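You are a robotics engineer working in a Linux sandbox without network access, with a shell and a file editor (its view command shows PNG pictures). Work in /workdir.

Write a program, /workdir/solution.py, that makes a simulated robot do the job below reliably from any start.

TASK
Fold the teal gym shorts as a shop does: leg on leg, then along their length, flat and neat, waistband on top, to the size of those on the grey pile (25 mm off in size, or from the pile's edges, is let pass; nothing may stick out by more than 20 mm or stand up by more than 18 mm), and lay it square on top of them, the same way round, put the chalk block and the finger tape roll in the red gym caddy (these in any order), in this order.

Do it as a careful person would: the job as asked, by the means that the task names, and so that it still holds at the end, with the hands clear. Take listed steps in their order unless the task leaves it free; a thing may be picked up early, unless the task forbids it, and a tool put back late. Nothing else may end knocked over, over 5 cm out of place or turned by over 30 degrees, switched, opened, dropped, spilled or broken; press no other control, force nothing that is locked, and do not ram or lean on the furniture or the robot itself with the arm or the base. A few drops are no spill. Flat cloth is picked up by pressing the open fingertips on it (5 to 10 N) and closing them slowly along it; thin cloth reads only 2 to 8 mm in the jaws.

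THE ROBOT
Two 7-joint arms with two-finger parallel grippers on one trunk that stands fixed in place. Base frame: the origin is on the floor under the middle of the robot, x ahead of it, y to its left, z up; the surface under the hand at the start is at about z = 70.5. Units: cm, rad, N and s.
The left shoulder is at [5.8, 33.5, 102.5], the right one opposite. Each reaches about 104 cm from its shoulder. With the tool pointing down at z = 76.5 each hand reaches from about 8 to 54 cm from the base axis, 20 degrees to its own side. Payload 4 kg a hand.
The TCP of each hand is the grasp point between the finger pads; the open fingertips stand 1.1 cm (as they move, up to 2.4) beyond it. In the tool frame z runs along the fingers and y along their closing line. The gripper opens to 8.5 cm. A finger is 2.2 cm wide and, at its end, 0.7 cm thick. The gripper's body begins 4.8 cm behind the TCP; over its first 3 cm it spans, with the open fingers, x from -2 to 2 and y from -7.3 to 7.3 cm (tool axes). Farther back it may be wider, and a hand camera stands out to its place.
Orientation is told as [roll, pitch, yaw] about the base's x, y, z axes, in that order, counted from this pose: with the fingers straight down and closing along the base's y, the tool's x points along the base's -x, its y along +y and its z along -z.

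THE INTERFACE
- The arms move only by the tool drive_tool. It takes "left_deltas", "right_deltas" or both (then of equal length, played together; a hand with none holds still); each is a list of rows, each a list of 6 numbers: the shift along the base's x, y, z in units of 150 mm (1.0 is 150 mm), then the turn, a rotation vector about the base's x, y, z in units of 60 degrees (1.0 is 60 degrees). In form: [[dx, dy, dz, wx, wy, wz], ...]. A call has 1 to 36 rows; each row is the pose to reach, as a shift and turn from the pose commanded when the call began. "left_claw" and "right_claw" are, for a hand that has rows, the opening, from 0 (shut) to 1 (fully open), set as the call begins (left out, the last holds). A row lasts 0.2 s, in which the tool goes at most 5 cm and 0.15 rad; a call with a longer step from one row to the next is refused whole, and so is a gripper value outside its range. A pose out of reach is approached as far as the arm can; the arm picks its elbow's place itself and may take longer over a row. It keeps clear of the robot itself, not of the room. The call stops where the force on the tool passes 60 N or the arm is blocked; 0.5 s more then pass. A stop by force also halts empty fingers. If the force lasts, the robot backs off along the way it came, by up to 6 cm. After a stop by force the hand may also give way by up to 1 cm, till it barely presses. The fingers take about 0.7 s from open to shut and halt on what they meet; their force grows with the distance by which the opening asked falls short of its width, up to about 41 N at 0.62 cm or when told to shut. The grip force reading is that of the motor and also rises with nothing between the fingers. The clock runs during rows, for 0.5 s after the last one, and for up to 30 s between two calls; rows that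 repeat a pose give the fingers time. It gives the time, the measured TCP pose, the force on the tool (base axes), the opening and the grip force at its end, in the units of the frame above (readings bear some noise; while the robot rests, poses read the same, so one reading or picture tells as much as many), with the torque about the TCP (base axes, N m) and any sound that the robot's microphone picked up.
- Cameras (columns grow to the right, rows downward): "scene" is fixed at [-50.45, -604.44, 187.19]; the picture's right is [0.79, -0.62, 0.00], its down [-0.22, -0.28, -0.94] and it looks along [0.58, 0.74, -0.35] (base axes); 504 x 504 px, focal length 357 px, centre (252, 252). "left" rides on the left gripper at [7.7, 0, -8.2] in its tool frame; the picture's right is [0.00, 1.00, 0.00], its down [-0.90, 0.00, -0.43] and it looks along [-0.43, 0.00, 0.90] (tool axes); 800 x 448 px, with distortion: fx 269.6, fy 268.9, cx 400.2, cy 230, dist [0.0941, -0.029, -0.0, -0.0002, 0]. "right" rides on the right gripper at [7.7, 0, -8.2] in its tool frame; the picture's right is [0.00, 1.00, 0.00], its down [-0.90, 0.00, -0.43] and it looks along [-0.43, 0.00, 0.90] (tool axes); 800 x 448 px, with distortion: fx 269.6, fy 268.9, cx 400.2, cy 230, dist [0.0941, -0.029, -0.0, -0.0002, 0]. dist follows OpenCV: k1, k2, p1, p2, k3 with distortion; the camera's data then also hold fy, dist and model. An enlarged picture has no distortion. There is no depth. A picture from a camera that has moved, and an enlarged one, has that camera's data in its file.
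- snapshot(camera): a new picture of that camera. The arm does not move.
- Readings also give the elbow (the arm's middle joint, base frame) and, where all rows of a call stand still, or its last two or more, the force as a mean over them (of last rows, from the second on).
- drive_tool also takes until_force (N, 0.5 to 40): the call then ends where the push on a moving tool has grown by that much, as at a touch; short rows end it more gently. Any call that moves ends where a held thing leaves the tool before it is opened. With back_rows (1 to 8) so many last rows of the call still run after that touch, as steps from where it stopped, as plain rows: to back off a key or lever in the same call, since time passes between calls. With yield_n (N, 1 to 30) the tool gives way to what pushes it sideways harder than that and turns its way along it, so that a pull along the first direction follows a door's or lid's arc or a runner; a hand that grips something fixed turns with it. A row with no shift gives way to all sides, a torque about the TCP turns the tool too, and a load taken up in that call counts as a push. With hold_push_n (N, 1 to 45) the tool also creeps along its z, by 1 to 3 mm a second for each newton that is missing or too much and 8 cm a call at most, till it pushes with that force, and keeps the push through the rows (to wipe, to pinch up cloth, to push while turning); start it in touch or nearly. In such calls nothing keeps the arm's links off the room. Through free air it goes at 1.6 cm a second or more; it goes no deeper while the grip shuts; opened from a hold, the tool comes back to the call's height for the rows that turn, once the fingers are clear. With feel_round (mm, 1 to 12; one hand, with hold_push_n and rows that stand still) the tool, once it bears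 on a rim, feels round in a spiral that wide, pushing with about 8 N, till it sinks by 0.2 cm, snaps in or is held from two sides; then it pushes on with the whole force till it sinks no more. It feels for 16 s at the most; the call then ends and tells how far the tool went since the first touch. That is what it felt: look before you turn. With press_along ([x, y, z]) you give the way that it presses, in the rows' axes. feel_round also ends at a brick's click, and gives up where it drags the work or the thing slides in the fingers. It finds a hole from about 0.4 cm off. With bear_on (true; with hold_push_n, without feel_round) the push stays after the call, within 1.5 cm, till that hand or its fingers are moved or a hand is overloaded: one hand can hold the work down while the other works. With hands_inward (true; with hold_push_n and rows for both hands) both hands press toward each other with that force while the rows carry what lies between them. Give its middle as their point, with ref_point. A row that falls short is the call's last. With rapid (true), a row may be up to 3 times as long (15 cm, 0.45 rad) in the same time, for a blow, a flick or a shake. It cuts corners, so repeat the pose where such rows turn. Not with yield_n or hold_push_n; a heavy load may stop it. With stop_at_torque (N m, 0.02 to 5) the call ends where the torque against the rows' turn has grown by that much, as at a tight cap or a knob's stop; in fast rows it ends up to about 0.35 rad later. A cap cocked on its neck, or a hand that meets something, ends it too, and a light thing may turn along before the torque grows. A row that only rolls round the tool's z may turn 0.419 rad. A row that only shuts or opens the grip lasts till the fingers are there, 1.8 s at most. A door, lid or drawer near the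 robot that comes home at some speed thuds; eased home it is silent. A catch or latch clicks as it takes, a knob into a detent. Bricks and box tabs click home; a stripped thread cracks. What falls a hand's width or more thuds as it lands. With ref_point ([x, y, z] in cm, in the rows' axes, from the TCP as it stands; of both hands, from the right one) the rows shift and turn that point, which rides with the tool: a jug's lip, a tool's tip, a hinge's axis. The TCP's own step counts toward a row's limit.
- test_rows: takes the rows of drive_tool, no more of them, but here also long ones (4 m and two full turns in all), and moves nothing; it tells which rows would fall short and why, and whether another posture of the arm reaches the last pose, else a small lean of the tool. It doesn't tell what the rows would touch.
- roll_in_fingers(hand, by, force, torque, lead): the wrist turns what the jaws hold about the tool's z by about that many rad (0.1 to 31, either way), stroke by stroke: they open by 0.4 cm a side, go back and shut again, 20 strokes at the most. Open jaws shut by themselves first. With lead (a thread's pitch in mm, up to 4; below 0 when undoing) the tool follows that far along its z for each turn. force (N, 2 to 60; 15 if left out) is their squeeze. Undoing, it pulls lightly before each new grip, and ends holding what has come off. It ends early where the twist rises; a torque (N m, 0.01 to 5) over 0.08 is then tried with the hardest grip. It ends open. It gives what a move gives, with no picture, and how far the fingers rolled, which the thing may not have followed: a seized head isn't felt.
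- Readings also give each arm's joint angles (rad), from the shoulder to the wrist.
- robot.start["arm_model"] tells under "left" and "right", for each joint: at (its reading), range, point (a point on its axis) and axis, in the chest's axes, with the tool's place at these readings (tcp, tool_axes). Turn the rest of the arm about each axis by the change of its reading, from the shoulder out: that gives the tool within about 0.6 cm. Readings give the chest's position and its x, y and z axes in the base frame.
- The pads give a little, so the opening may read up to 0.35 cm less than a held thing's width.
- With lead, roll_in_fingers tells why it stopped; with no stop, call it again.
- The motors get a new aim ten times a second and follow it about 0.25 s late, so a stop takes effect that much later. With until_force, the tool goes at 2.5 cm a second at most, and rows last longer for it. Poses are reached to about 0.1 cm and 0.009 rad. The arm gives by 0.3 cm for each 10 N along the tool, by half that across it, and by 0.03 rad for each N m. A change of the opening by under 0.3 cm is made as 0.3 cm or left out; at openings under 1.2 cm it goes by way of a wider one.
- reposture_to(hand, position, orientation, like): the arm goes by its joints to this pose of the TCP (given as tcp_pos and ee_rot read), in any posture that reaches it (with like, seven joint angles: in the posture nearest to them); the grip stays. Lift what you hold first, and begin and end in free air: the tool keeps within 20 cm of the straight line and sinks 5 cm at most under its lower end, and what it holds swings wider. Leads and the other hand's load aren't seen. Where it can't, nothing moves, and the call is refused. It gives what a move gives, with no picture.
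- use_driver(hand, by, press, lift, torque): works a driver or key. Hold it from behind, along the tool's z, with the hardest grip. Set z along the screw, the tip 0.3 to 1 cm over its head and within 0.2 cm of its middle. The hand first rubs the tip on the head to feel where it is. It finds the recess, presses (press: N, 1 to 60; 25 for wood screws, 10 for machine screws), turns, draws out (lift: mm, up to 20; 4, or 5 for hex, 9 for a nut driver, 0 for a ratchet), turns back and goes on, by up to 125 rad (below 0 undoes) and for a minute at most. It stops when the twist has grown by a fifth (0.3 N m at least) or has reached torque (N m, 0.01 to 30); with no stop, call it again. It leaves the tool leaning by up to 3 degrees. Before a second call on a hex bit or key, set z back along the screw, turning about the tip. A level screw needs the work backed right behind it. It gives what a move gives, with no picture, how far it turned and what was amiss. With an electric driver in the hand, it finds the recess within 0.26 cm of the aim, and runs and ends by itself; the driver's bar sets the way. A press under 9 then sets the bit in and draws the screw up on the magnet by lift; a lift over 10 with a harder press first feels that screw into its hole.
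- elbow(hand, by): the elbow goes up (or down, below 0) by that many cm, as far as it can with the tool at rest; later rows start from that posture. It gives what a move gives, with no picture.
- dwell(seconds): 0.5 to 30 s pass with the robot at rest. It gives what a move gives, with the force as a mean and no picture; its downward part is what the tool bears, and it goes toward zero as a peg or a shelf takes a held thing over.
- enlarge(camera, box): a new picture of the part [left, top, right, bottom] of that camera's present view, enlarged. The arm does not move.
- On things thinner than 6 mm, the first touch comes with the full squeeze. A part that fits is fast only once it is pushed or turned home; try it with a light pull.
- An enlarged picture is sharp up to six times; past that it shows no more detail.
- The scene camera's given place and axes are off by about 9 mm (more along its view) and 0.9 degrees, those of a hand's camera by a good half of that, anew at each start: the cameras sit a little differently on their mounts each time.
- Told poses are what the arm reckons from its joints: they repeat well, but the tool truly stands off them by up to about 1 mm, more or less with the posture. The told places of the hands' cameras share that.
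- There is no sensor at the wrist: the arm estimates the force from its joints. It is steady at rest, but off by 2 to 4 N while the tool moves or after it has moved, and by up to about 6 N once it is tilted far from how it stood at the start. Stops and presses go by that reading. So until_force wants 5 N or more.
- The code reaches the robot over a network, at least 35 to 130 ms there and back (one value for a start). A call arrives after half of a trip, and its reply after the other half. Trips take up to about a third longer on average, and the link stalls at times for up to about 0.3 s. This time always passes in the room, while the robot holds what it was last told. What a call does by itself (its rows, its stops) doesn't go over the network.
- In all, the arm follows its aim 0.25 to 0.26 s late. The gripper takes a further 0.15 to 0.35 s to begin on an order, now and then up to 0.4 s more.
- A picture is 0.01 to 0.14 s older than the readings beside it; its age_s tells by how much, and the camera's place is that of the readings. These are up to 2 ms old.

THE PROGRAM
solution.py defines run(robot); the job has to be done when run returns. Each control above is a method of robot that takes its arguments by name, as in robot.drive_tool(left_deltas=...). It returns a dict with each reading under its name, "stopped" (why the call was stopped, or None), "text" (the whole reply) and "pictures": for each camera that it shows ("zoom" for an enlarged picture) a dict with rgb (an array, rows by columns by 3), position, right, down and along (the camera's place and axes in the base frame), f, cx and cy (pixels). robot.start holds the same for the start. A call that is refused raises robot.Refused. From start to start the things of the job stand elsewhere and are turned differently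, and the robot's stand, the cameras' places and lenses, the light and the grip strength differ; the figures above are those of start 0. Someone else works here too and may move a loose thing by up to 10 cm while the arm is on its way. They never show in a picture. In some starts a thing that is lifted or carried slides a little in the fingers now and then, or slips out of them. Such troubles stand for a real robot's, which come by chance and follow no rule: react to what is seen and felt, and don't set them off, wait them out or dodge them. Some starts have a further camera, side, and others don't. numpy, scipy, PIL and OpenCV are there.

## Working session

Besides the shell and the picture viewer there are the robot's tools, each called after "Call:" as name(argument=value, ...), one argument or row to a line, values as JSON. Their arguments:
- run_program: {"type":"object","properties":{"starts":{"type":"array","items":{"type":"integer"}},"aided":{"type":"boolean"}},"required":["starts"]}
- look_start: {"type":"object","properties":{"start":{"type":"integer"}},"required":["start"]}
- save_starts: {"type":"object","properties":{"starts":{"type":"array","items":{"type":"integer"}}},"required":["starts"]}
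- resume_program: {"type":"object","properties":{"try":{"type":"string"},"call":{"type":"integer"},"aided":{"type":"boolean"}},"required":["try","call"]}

Start 0 reads:
clock: 0.0
left_tcp_pos: [43.75, 61.52, 98.1]
left_ee_rot: [0.0, 0.0, 0.0]
left_contact_force: [0.0, 0.0, 0.0]
left_ft_torque: [0.0, 0.0, 0.0]
left_grip_width: 8.51
left_finger_force: 0.0
left_joint angles: [-0.454, 0.447, 0.295, 1.508, -0.134, 1.206, -2.372]
left_elbow: [22.21, 41.59, 140.3]
right_tcp_pos: [48.27, -24.92, 101.42]
right_ee_rot: [0.0, 0.0, 0.0]
right_contact_force: [0.0, 0.0, 0.0]
right_ft_torque: [0.0, 0.0, 0.0]
right_grip_width: 8.51
right_finger_force: 0.0
right_joint angles: [-0.429, 0.475, -0.937, 1.553, 0.389, 1.312, 2.587]
right_elbow: [22.67, -41.51, 140.2]
chest position: [-0.01, 0.0, 102.46]
chest axes: [[1.0, 0.0, 0.0], [0.0, 1.0, 0.0], [0.0, 0.0, 1.0]]
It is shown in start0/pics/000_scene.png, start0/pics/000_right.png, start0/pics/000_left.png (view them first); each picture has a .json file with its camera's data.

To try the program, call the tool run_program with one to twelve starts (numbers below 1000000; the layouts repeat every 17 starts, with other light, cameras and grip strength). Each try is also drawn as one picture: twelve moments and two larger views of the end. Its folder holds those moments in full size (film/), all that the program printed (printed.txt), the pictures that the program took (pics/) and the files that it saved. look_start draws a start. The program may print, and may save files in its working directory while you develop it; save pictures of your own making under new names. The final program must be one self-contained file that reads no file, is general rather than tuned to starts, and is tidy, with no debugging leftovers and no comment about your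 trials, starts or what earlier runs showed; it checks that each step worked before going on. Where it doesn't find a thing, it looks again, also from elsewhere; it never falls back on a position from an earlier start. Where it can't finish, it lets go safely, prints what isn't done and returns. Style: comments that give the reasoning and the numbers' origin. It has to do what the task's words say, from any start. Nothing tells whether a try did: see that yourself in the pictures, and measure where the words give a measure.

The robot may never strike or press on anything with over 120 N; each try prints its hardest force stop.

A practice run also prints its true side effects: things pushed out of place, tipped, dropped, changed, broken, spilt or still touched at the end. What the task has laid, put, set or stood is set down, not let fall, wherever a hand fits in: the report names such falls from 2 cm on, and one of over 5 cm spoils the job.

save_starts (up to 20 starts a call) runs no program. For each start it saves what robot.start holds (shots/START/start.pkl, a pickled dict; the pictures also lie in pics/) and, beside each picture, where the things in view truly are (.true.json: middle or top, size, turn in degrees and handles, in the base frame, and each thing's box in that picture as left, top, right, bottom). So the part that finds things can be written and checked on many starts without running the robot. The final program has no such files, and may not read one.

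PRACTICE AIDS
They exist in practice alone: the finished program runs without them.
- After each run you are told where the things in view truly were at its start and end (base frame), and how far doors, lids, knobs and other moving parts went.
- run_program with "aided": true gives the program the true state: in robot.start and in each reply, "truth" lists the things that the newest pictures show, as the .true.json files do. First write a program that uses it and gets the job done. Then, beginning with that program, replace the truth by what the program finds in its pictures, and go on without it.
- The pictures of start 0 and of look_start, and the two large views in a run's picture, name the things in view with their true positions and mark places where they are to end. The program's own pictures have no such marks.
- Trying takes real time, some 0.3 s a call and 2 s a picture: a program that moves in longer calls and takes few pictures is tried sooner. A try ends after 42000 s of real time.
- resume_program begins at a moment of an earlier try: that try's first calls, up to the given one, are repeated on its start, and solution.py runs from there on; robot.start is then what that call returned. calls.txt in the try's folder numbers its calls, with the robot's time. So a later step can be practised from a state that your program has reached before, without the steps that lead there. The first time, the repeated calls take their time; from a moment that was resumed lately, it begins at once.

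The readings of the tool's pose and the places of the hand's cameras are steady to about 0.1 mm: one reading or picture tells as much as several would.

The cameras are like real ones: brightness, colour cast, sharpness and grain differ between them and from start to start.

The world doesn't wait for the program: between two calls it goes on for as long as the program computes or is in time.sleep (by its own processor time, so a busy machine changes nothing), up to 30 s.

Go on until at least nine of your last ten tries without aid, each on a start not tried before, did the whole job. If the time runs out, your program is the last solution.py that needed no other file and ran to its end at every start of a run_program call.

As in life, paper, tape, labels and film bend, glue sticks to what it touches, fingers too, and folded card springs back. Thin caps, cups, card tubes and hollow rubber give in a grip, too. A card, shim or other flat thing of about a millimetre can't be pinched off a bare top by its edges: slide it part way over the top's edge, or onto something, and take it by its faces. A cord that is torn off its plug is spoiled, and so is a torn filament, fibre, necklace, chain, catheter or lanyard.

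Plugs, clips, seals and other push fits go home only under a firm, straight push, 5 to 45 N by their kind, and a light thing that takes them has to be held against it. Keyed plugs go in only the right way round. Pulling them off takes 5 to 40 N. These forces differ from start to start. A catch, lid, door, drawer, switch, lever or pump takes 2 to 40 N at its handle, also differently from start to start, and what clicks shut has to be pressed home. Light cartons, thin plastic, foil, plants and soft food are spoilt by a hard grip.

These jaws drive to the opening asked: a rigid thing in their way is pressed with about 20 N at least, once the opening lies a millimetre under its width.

```bash
cd /workdir; ls -laR . | head -50; cat start0/pics/*.json; nproc; python3 -c "import cv2, scipy, numpy; print(cv2.__version__, scipy.__version__, numpy.__version__)"
```

```text
.:
total 16
drwxr-xr-x  4 agent agent 4096 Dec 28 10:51 .
drwxr-xr-x 22 root  root  4096 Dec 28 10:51 ..
drwxr-xr-x  2 agent agent 4096 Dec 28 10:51 pics
drwxr-xr-x  3 agent agent 4096 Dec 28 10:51 start0

./pics:
total 8
drwxr-xr-x 2 agent agent 4096 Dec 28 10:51 .
drwxr-xr-x 4 agent agent 4096 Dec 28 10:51 ..

./start0:
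total 12
drwxr-xr-x 3 agent agent 4096 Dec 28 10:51 .
drwxr-xr-x 4 agent agent 4096 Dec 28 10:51 ..
drwxr-xr-x 2 agent agent 4096 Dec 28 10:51 pics

./start0/pics:
total 1320
drwxr-xr-x 2 agent agent   4096 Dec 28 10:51 .
drwxr-xr-x 3 agent agent   4096 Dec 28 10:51 ..
-rw-r--r-- 1 agent agent    269 Jan  1  1970 000_left.json
-rw-r--r-- 1 agent agent 481340 Jan  1  1970 000_left.png
-rw-r--r-- 1 agent agent    266 Jan  1  1970 000_right.json
-rw-r--r-- 1 agent agent 440829 Jan  1  1970 000_right.png
-rw-r--r-- 1 agent agent    199 Jan  1  1970 000_scene.json
-rw-r--r-- 1 agent agent 402014 Jan  1  1970 000_scene.png
{"position": [36.09, 61.56, 106.21], "right": [0.0011, 1.0, 0.0014], "down": [0.9029, -0.0016, 0.4299], "along": [0.4299, 0.0008, -0.9029], "f": 269.6, "cx": 400.2, "cy": 230.0, "fy": 268.9, "dist": [0.0941, -0.029, -0.0, -0.0002, 0], "model": "radial", "age_s": 0.021}{"position": [40.55, -24.93, 109.53], "right": [0.0016, 1.0, 0.0021], "down": [0.9029, -0.0024, 0.43], "along": [0.43, 0.0012, -0.9029], "f": 269.6, "cx": 400.2, "cy": 230.0, "fy": 268.9, "dist": [0.0941, -0.029, -0.0, -0.0002, 0], "model": "radial", "age_s": 0.049}{"position": [-50.45, -604.44, 187.19], "right": [0.7877, -0.6161, 0.0], "down": [-0.2183, -0.2791, -0.9351], "along": [0.5761, 0.7366, -0.3543], "f": 357.1, "cx": 252.0, "cy": 252.0, "age_s": 0.099}2
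4.12.0 1.16.1 2.3.5
```

View /workdir/start0/pics/000_scene.png

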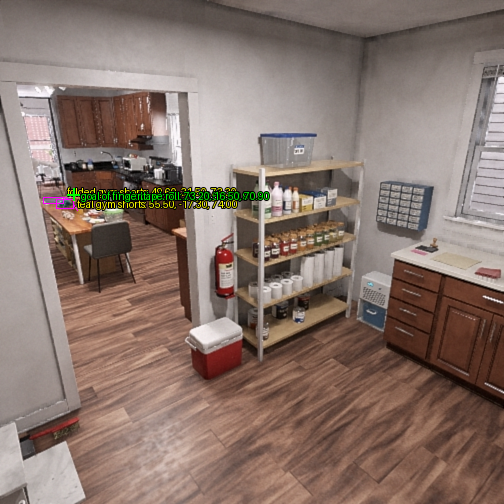

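View /workdir/start0/pics/000_right.png

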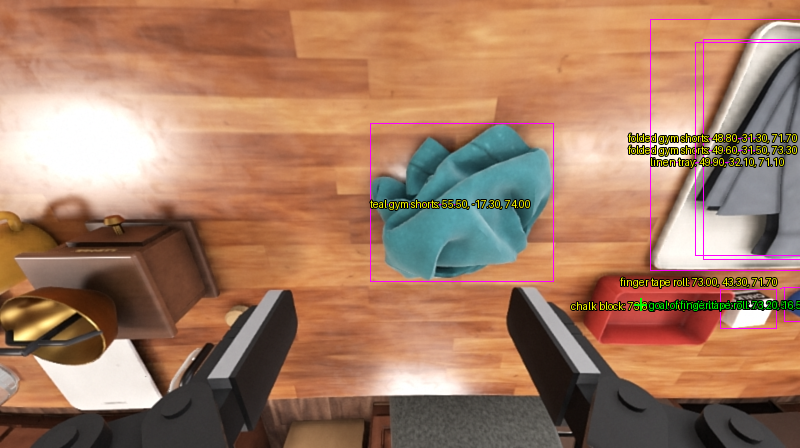

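View /workdir/start0/pics/000_left.png

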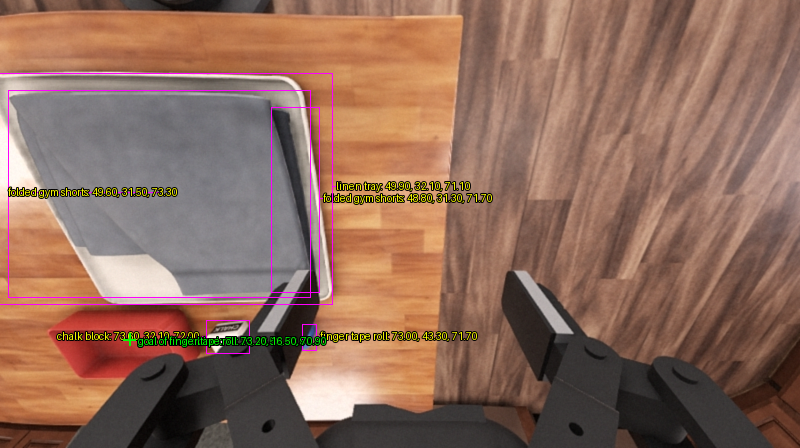

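Call:
save_starts(
  starts=[0,1,2,3,4,5,6,7,8,9,10,11,12,13,14,15,16],
)

```text
shots/0: start.pkl, pics/000_scene.true.json, pics/000_right.true.json, pics/000_left.true.json
shots/1: start.pkl, pics/000_scene.true.json, pics/000_right.true.json, pics/000_left.true.json, pics/000_side.true.json
shots/2: start.pkl, pics/000_scene.true.json, pics/000_right.true.json, pics/000_left.true.json
shots/3: start.pkl, pics/000_scene.true.json, pics/000_right.true.json, pics/000_left.true.json
shots/4: start.pkl, pics/000_scene.true.json, pics/000_right.true.json, pics/000_left.true.json
shots/5: start.pkl, pics/000_scene.true.json, pics/000_right.true.json, pics/000_left.true.json, pics/000_side.true.json
shots/6: start.pkl, pics/000_scene.true.json, pics/000_right.true.json, pics/000_left.true.json
shots/7: start.pkl, pics/000_scene.true.json, pics/000_right.true.json, pics/000_left.true.json
shots/8: start.pkl, pics/000_scene.true.json, pics/000_right.true.json, pics/000_left.true.json, pics/000_side.true.json
shots/9: start.pkl, pics/000_scene.true.json, pics/000_right.true.json, pics/000_left.true.json, pics/000_side.true.json
shots/10: start.pkl, pics/000_scene.true.json, pics/000_right.true.json, pics/000_left.true.json
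shots/11: start.pkl, pics/000_scene.true.json, pics/000_right.true.json, pics/000_left.true.json, pics/000_side.true.json
shots/12: start.pkl, pics/000_scene.true.json, pics/000_right.true.json, pics/000_left.true.json
shots/13: start.pkl, pics/000_scene.true.json, pics/000_right.true.json, pics/000_left.true.json, pics/000_side.true.json
shots/14: start.pkl, pics/000_scene.true.json, pics/000_right.true.json, pics/000_left.true.json, pics/000_side.true.json
shots/15: start.pkl, pics/000_scene.true.json, pics/000_right.true.json, pics/000_left.true.json
shots/16: start.pkl, pics/000_scene.true.json, pics/000_right.true.json, pics/000_left.true.json
```

```bash
cd /workdir; ls shots/1 shots/1/pics; cat shots/0/pics/000_left.true.json; echo; cat shots/0/pics/000_right.true.json; echo; cat shots/0/pics/000_scene.true.json; echo
python3 - <<'E'
import pickle, numpy as np
s=pickle.load(open('shots/1/start.pkl','rb'))
for k,v in s.items():
    if k=='pictures':
        for c,p in v.items(): print(c,{a:(b if a!='rgb' else b.shape) for a,b in p.items()})
    else: print(k,v)
E
```

```text
shots/1:
pics
start.pkl

shots/1/pics:
000_left.json
000_left.png
000_left.true.json
000_right.json
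000_right.png
000_right.true.json
000_scene.json
000_scene.png
000_scene.true.json
000_side.json
000_side.png
000_side.true.json
{"time_s": 0.0, "things": [{"name": "teal gym shorts", "centre": [55.5, -17.3, 74.0], "corners": [[60.4, -5.2, 70.7], [47.6, -5.4, 70.9], [51.5, -28.8, 70.6], [64.5, -24.2, 74.8]], "top_z": 82.7, "own_corners": [[60.4, -18.4, 70.6], [59.9, -6.6, 70.6], [48.8, -5.4, 71.0], [46.5, -20.2, 70.7]], "lies_open": 0.18, "neck": [53.4, -9.6, 70.6]}, {"name": "chalk block", "centre": [73.6, 32.1, 72.0], "size": [5.0, 5.0, 3.0], "yaw": -81.0, "tilt": 0, "foot_top_z": [70.5, 73.5], "box": [206, 320, 249, 353]}, {"name": "red gym caddy", "top": [73.2, 16.5, 70.9], "size": [16.2, 10.2], "yaw": -90.0}, {"name": "finger tape roll", "centre": [73.0, 43.3, 71.7], "size": [5.0, 5.0, 2.5], "yaw": -83.0, "tilt": 0, "foot_top_z": [70.5, 73.0], "box": [302, 324, 316, 350]}, {"name": "folded gym shorts", "centre": [49.6, 31.5, 73.3], "size": [31.7, 27.8, 1.6], "yaw": -88.0, "tilt": 0, "foot_top_z": [72.5, 74.1], "box": [8, 90, 310, 297]}, {"name": "folded gym shorts", "centre": [48.8, 31.3, 71.7], "size": [31.7, 27.8, 1.6], "yaw": -91.0, "tilt": 0, "foot_top_z": [70.6, 72.7], "box": [271, 107, 319, 292]}, {"name": "linen tray", "centre": [49.9, 32.1, 71.1], "size": [35.0, 32.0, 1.2], "yaw": -90.0, "tilt": 0, "foot_top_z": [70.5, 71.7], "box": [-15, 73, 332, 304]}]}
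{"time_s": 0.0, "things": [{"name": "teal gym shorts", "centre": [55.5, -17.3, 74.0], "corners": [[60.4, -5.2, 70.7], [47.6, -5.4, 70.9], [51.5, -28.8, 70.6], [64.5, -24.2, 74.8]], "top_z": 82.7, "own_corners": [[60.4, -18.4, 70.6], [59.9, -6.6, 70.6], [48.8, -5.4, 71.0], [46.5, -20.2, 70.7]], "lies_open": 0.18, "neck": [53.4, -9.6, 70.6], "box": [370, 123, 553, 281]}, {"name": "chalk block", "centre": [73.6, 32.1, 72.0], "size": [5.0, 5.0, 3.0], "yaw": -81.0, "tilt": 0, "foot_top_z": [70.5, 73.5], "box": [720, 289, 776, 328]}, {"name": "red gym caddy", "top": [73.2, 16.5, 70.9], "size": [16.2, 10.2], "yaw": -90.0}, {"name": "finger tape roll", "centre": [73.0, 43.3, 71.7], "size": [5.0, 5.0, 2.5], "yaw": -83.0, "tilt": 0, "foot_top_z": [70.5, 73.0], "box": [784, 287, 823, 321]}, {"name": "folded gym shorts", "centre": [49.6, 31.5, 73.3], "size": [31.7, 27.8, 1.6], "yaw": -88.0, "tilt": 0, "foot_top_z": [72.5, 74.1], "box": [703, 39, 823, 259]}, {"name": "folded gym shorts", "centre": [48.8, 31.3, 71.7], "size": [31.7, 27.8, 1.6], "yaw": -91.0, "tilt": 0, "foot_top_z": [70.6, 72.7], "box": [695, 42, 813, 255]}, {"name": "linen tray", "centre": [49.9, 32.1, 71.1], "size": [35.0, 32.0, 1.2], "yaw": -90.0, "tilt": 0, "foot_top_z": [70.5, 71.7], "box": [650, 19, 823, 270]}]}
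{"time_s": 0.0, "things": [{"name": "teal gym shorts", "centre": [55.5, -17.3, 74.0], "corners": [[60.4, -5.2, 70.7], [47.6, -5.4, 70.9], [51.5, -28.8, 70.6], [64.5, -24.2, 74.8]], "top_z": 82.7, "own_corners": [[60.4, -18.4, 70.6], [59.9, -6.6, 70.6], [48.8, -5.4, 71.0], [46.5, -20.2, 70.7]], "lies_open": 0.18, "neck": [53.4, -9.6, 70.6], "box": [56, 199, 73, 208]}, {"name": "chalk block", "centre": [73.6, 32.1, 72.0], "size": [5.0, 5.0, 3.0], "yaw": -81.0, "tilt": 0, "foot_top_z": [70.5, 73.5]}, {"name": "red gym caddy", "top": [73.2, 16.5, 70.9], "size": [16.2, 10.2], "yaw": -90.0}, {"name": "finger tape roll", "centre": [73.0, 43.3, 71.7], "size": [5.0, 5.0, 2.5], "yaw": -83.0, "tilt": 0, "foot_top_z": [70.5, 73.0]}, {"name": "folded gym shorts", "centre": [49.6, 31.5, 73.3], "size": [31.7, 27.8, 1.6], "yaw": -88.0, "tilt": 0, "foot_top_z": [72.5, 74.1], "box": [43, 197, 63, 203]}, {"name": "folded gym shorts", "centre": [48.8, 31.3, 71.7], "size": [31.7, 27.8, 1.6], "yaw": -91.0, "tilt": 0, "foot_top_z": [70.6, 72.7]}, {"name": "linen tray", "centre": [49.9, 32.1, 71.1], "size": [35.0, 32.0, 1.2], "yaw": -90.0, "tilt": 0, "foot_top_z": [70.5, 71.7]}]}
stopped None
text clock: 0.0
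left_tcp_pos: [51.12, 18.41, 102.51]
left_ee_rot: [0.0, -0.002, 0.0]
left_contact_force: [0.0, 0.0, 0.0]
left_ft_torque: [0.0, 0.0, 0.0]
left_grip_width: 8.51
left_finger_force: 0.1
left_joint angles: [-0.08, 0.489, -0.634, 1.386, 0.29, 1.36, 2.585]
left_elbow: [25.31, 35.2, 139.8]
right_tcp_pos: [47.39, -26.59, 100.3]
right_ee_rot: [0.0, 0.0, 0.0]
right_contact_force: [0.0, 0.0, 0.0]
right_ft_torque: [0.0, 0.0, 0.0]
right_grip_width: 8.51
right_finger_force: 0.0
right_joint angles: [-0.494, 0.464, -0.958, 1.614, 0.393, 1.269, 2.609]
right_elbow: [21.8, -42.41, 140.28]
chest position: [0.0, 0.02, 102.49]
chest axes: [[1.0, 0.0, 0.0], [0.0, 1.0, 0.0], [0.0, 0.0, 1.0]]
clock 0.0
left_tcp_pos [51.12, 18.41, 102.51]
left_ee_rot [0.0, -0.002, 0.0]
left_contact_force [0.0, 0.0, 0.0]
left_ft_torque [0.0, 0.0, 0.0]
left_grip_width 8.51
left_finger_force 0.1
left_joint angles [-0.08, 0.489, -0.634, 1.386, 0.29, 1.36, 2.585]
left_elbow [25.31, 35.2, 139.8]
right_tcp_pos [47.39, -26.59, 100.3]
right_ee_rot [0.0, 0.0, 0.0]
right_contact_force [0.0, 0.0, 0.0]
right_ft_torque [0.0, 0.0, 0.0]
right_grip_width 8.51
right_finger_force 0.0
right_joint angles [-0.494, 0.464, -0.958, 1.614, 0.393, 1.269, 2.609]
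right_elbow [21.8, -42.41, 140.28]
chest position [0.0, 0.02, 102.49]
chest axes [[1.0, 0.0, 0.0], [0.0, 1.0, 0.0], [0.0, 0.0, 1.0]]
scene {'position': array([ -64.99, -533.28,  226.69]), 'right': array([ 0.6975, -0.7166,  0.    ]), 'down': array([-0.3484, -0.3391, -0.8739]), 'along': array([ 0.6262,  0.6095, -0.4862]), 'f': 308.6, 'cx': 252.0, 'cy': 252.0, 'age_s': 0.074, 'rgb': (504, 504, 3)}
right {'position': array([ 39.67, -26.61, 108.43]), 'right': array([-0.001 ,  1.    ,  0.0015]), 'down': array([9.027e-01, 3.000e-04, 4.301e-01]), 'along': array([ 0.4301,  0.0018, -0.9027]), 'f': 269.6, 'cx': 400.2, 'cy': 230.0, 'fy': 268.9, 'dist': array([ 0.0941, -0.029 , -0.    , -0.0002,  0.    ]), 'model': 'radial', 'age_s': 0.046, 'rgb': (448, 800, 3)}
left {'position': array([ 43.44,  18.46, 110.57]), 'right': array([-8.0e-04,  1.0e+00,  1.8e-03]), 'down': array([ 9.022e-01, -2.000e-04,  4.313e-01]), 'along': array([ 0.4313,  0.0019, -0.9022]), 'f': 269.6, 'cx': 400.2, 'cy': 230.0, 'fy': 268.9, 'dist': array([ 0.0941, -0.029 , -0.    , -0.0002,  0.    ]), 'model': 'radial', 'age_s': 0.031, 'rgb': (448, 800, 3)}
side {'position': array([  56.35, -587.55,  226.58]), 'right': array([ 0.9345, -0.356 ,  0.    ]), 'down': array([-0.2044, -0.5366, -0.8187]), 'along': array([ 0.2915,  0.765 , -0.5743]), 'f': 337.7, 'cx': 324.8, 'cy': 189.2, 'fy': 337.2, 'dist': array([ 0.0265, -0.0083, -0.0001,  0.002 ,  0.    ]), 'model': 'radial', 'age_s': 0.097, 'rgb': (368, 648, 3)}
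arm_model {'left': {'at': [-0.08081, 0.48834, -0.63443, 1.38509, 0.28938, 1.35979, 2.58431], 'range': [[-3.05433, 3.05433], [-2.19911, 2.19911], [-3.05433, 3.05433], [0.03491, 2.53073], [-3.05433, 3.05433], [-2.04204, 2.04204], [-3.05433, 3.05433]], 'point': [[6.0, 33.0, -12.84], [5.96, 33.54, 0.0], [15.74, 34.97, 18.58], [25.29, 35.22, 37.34], [42.3, 23.9, 33.17], [51.08, 18.41, 30.97], [51.1, 18.4, 14.22]], 'axis': [[0.0, 0.0, -1.0], [-0.0806, 0.9967, 0.0], [0.4676, 0.0378, 0.8831], [0.4568, 0.845, -0.278], [0.8301, -0.5172, -0.2083], [0.529, 0.8486, 0.0011], [0.0016, 0.0003, -1.0]], 'slides': [False, False, False, False, False, False, False], 'tcp': [51.12, 18.41, 0.02], 'tool_axes': [[-1.0, 0.0001, -0.0016], [0.0001, 1.0, 0.0003], [0.0016, 0.0003, -1.0]]}, 'right': {'at': [-0.49428, 0.46356, -0.95819, 1.61513, 0.39322, 1.26938, 2.60892], 'range': [[-3.05433, 3.05433], [-2.19911, 2.19911], [-3.05433, 3.05433], [0.03491, 2.53073], [-3.05433, 3.05433], [-2.04204, 2.04204], [-3.05433, 3.05433]], 'point': [[6.0, -33.0, -12.84], [5.75, -33.47, 0.0], [13.72, -38.5, 18.82], [21.77, -42.42, 37.87], [38.68, -31.76, 31.92], [47.38, -26.61, 28.78], [47.38, -26.59, 12.04]], 'axis': [[0.0, 0.0, 1.0], [0.4744, 0.8803, 0.0], [-0.3936, 0.2121, -0.8945], [-0.3714, 0.8533, 0.3658], [-0.8227, -0.4852, 0.2964], [-0.508, 0.8614, -0.0001], [-0.0004, -0.0001, 1.0]], 'slides': [False, False, False, False, False, False, False], 'tcp': [47.39, -26.59, -2.17], 'tool_axes': [[-1.0, -0.0002, -0.0004], [-0.0002, 1.0, 0.0001], [0.0004, 0.0001, -1.0]]}}
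```

```bash
cd /workdir; mkdir -p tmp; python3 - <<'E'
import pickle, numpy as np, cv2
for g in range(3):
    rows=[]
    for i in range(g*6,min(17,g*6+6)):
        s=pickle.load(open(f'shots/{i}/start.pkl','rb'))
        P=s['pictures']
        ims=[cv2.resize(P['right']['rgb'],(533,298)),cv2.resize(P['left']['rgb'],(533,298)),cv2.resize(P['scene']['rgb'],(298,298))]
        ims.append(cv2.resize(P['side']['rgb'],(298,298)) if 'side' in P else np.zeros((298,298,3),np.uint8))
        r=np.hstack(ims).copy()
        cv2.putText(r,str(i),(5,25),0,1,(255,255,0),2)
        rows.append(r)
    cv2.imwrite(f'tmp/ov{g}.png',np.vstack(rows)[...,::-1])
E
```

```text
(no output)
```

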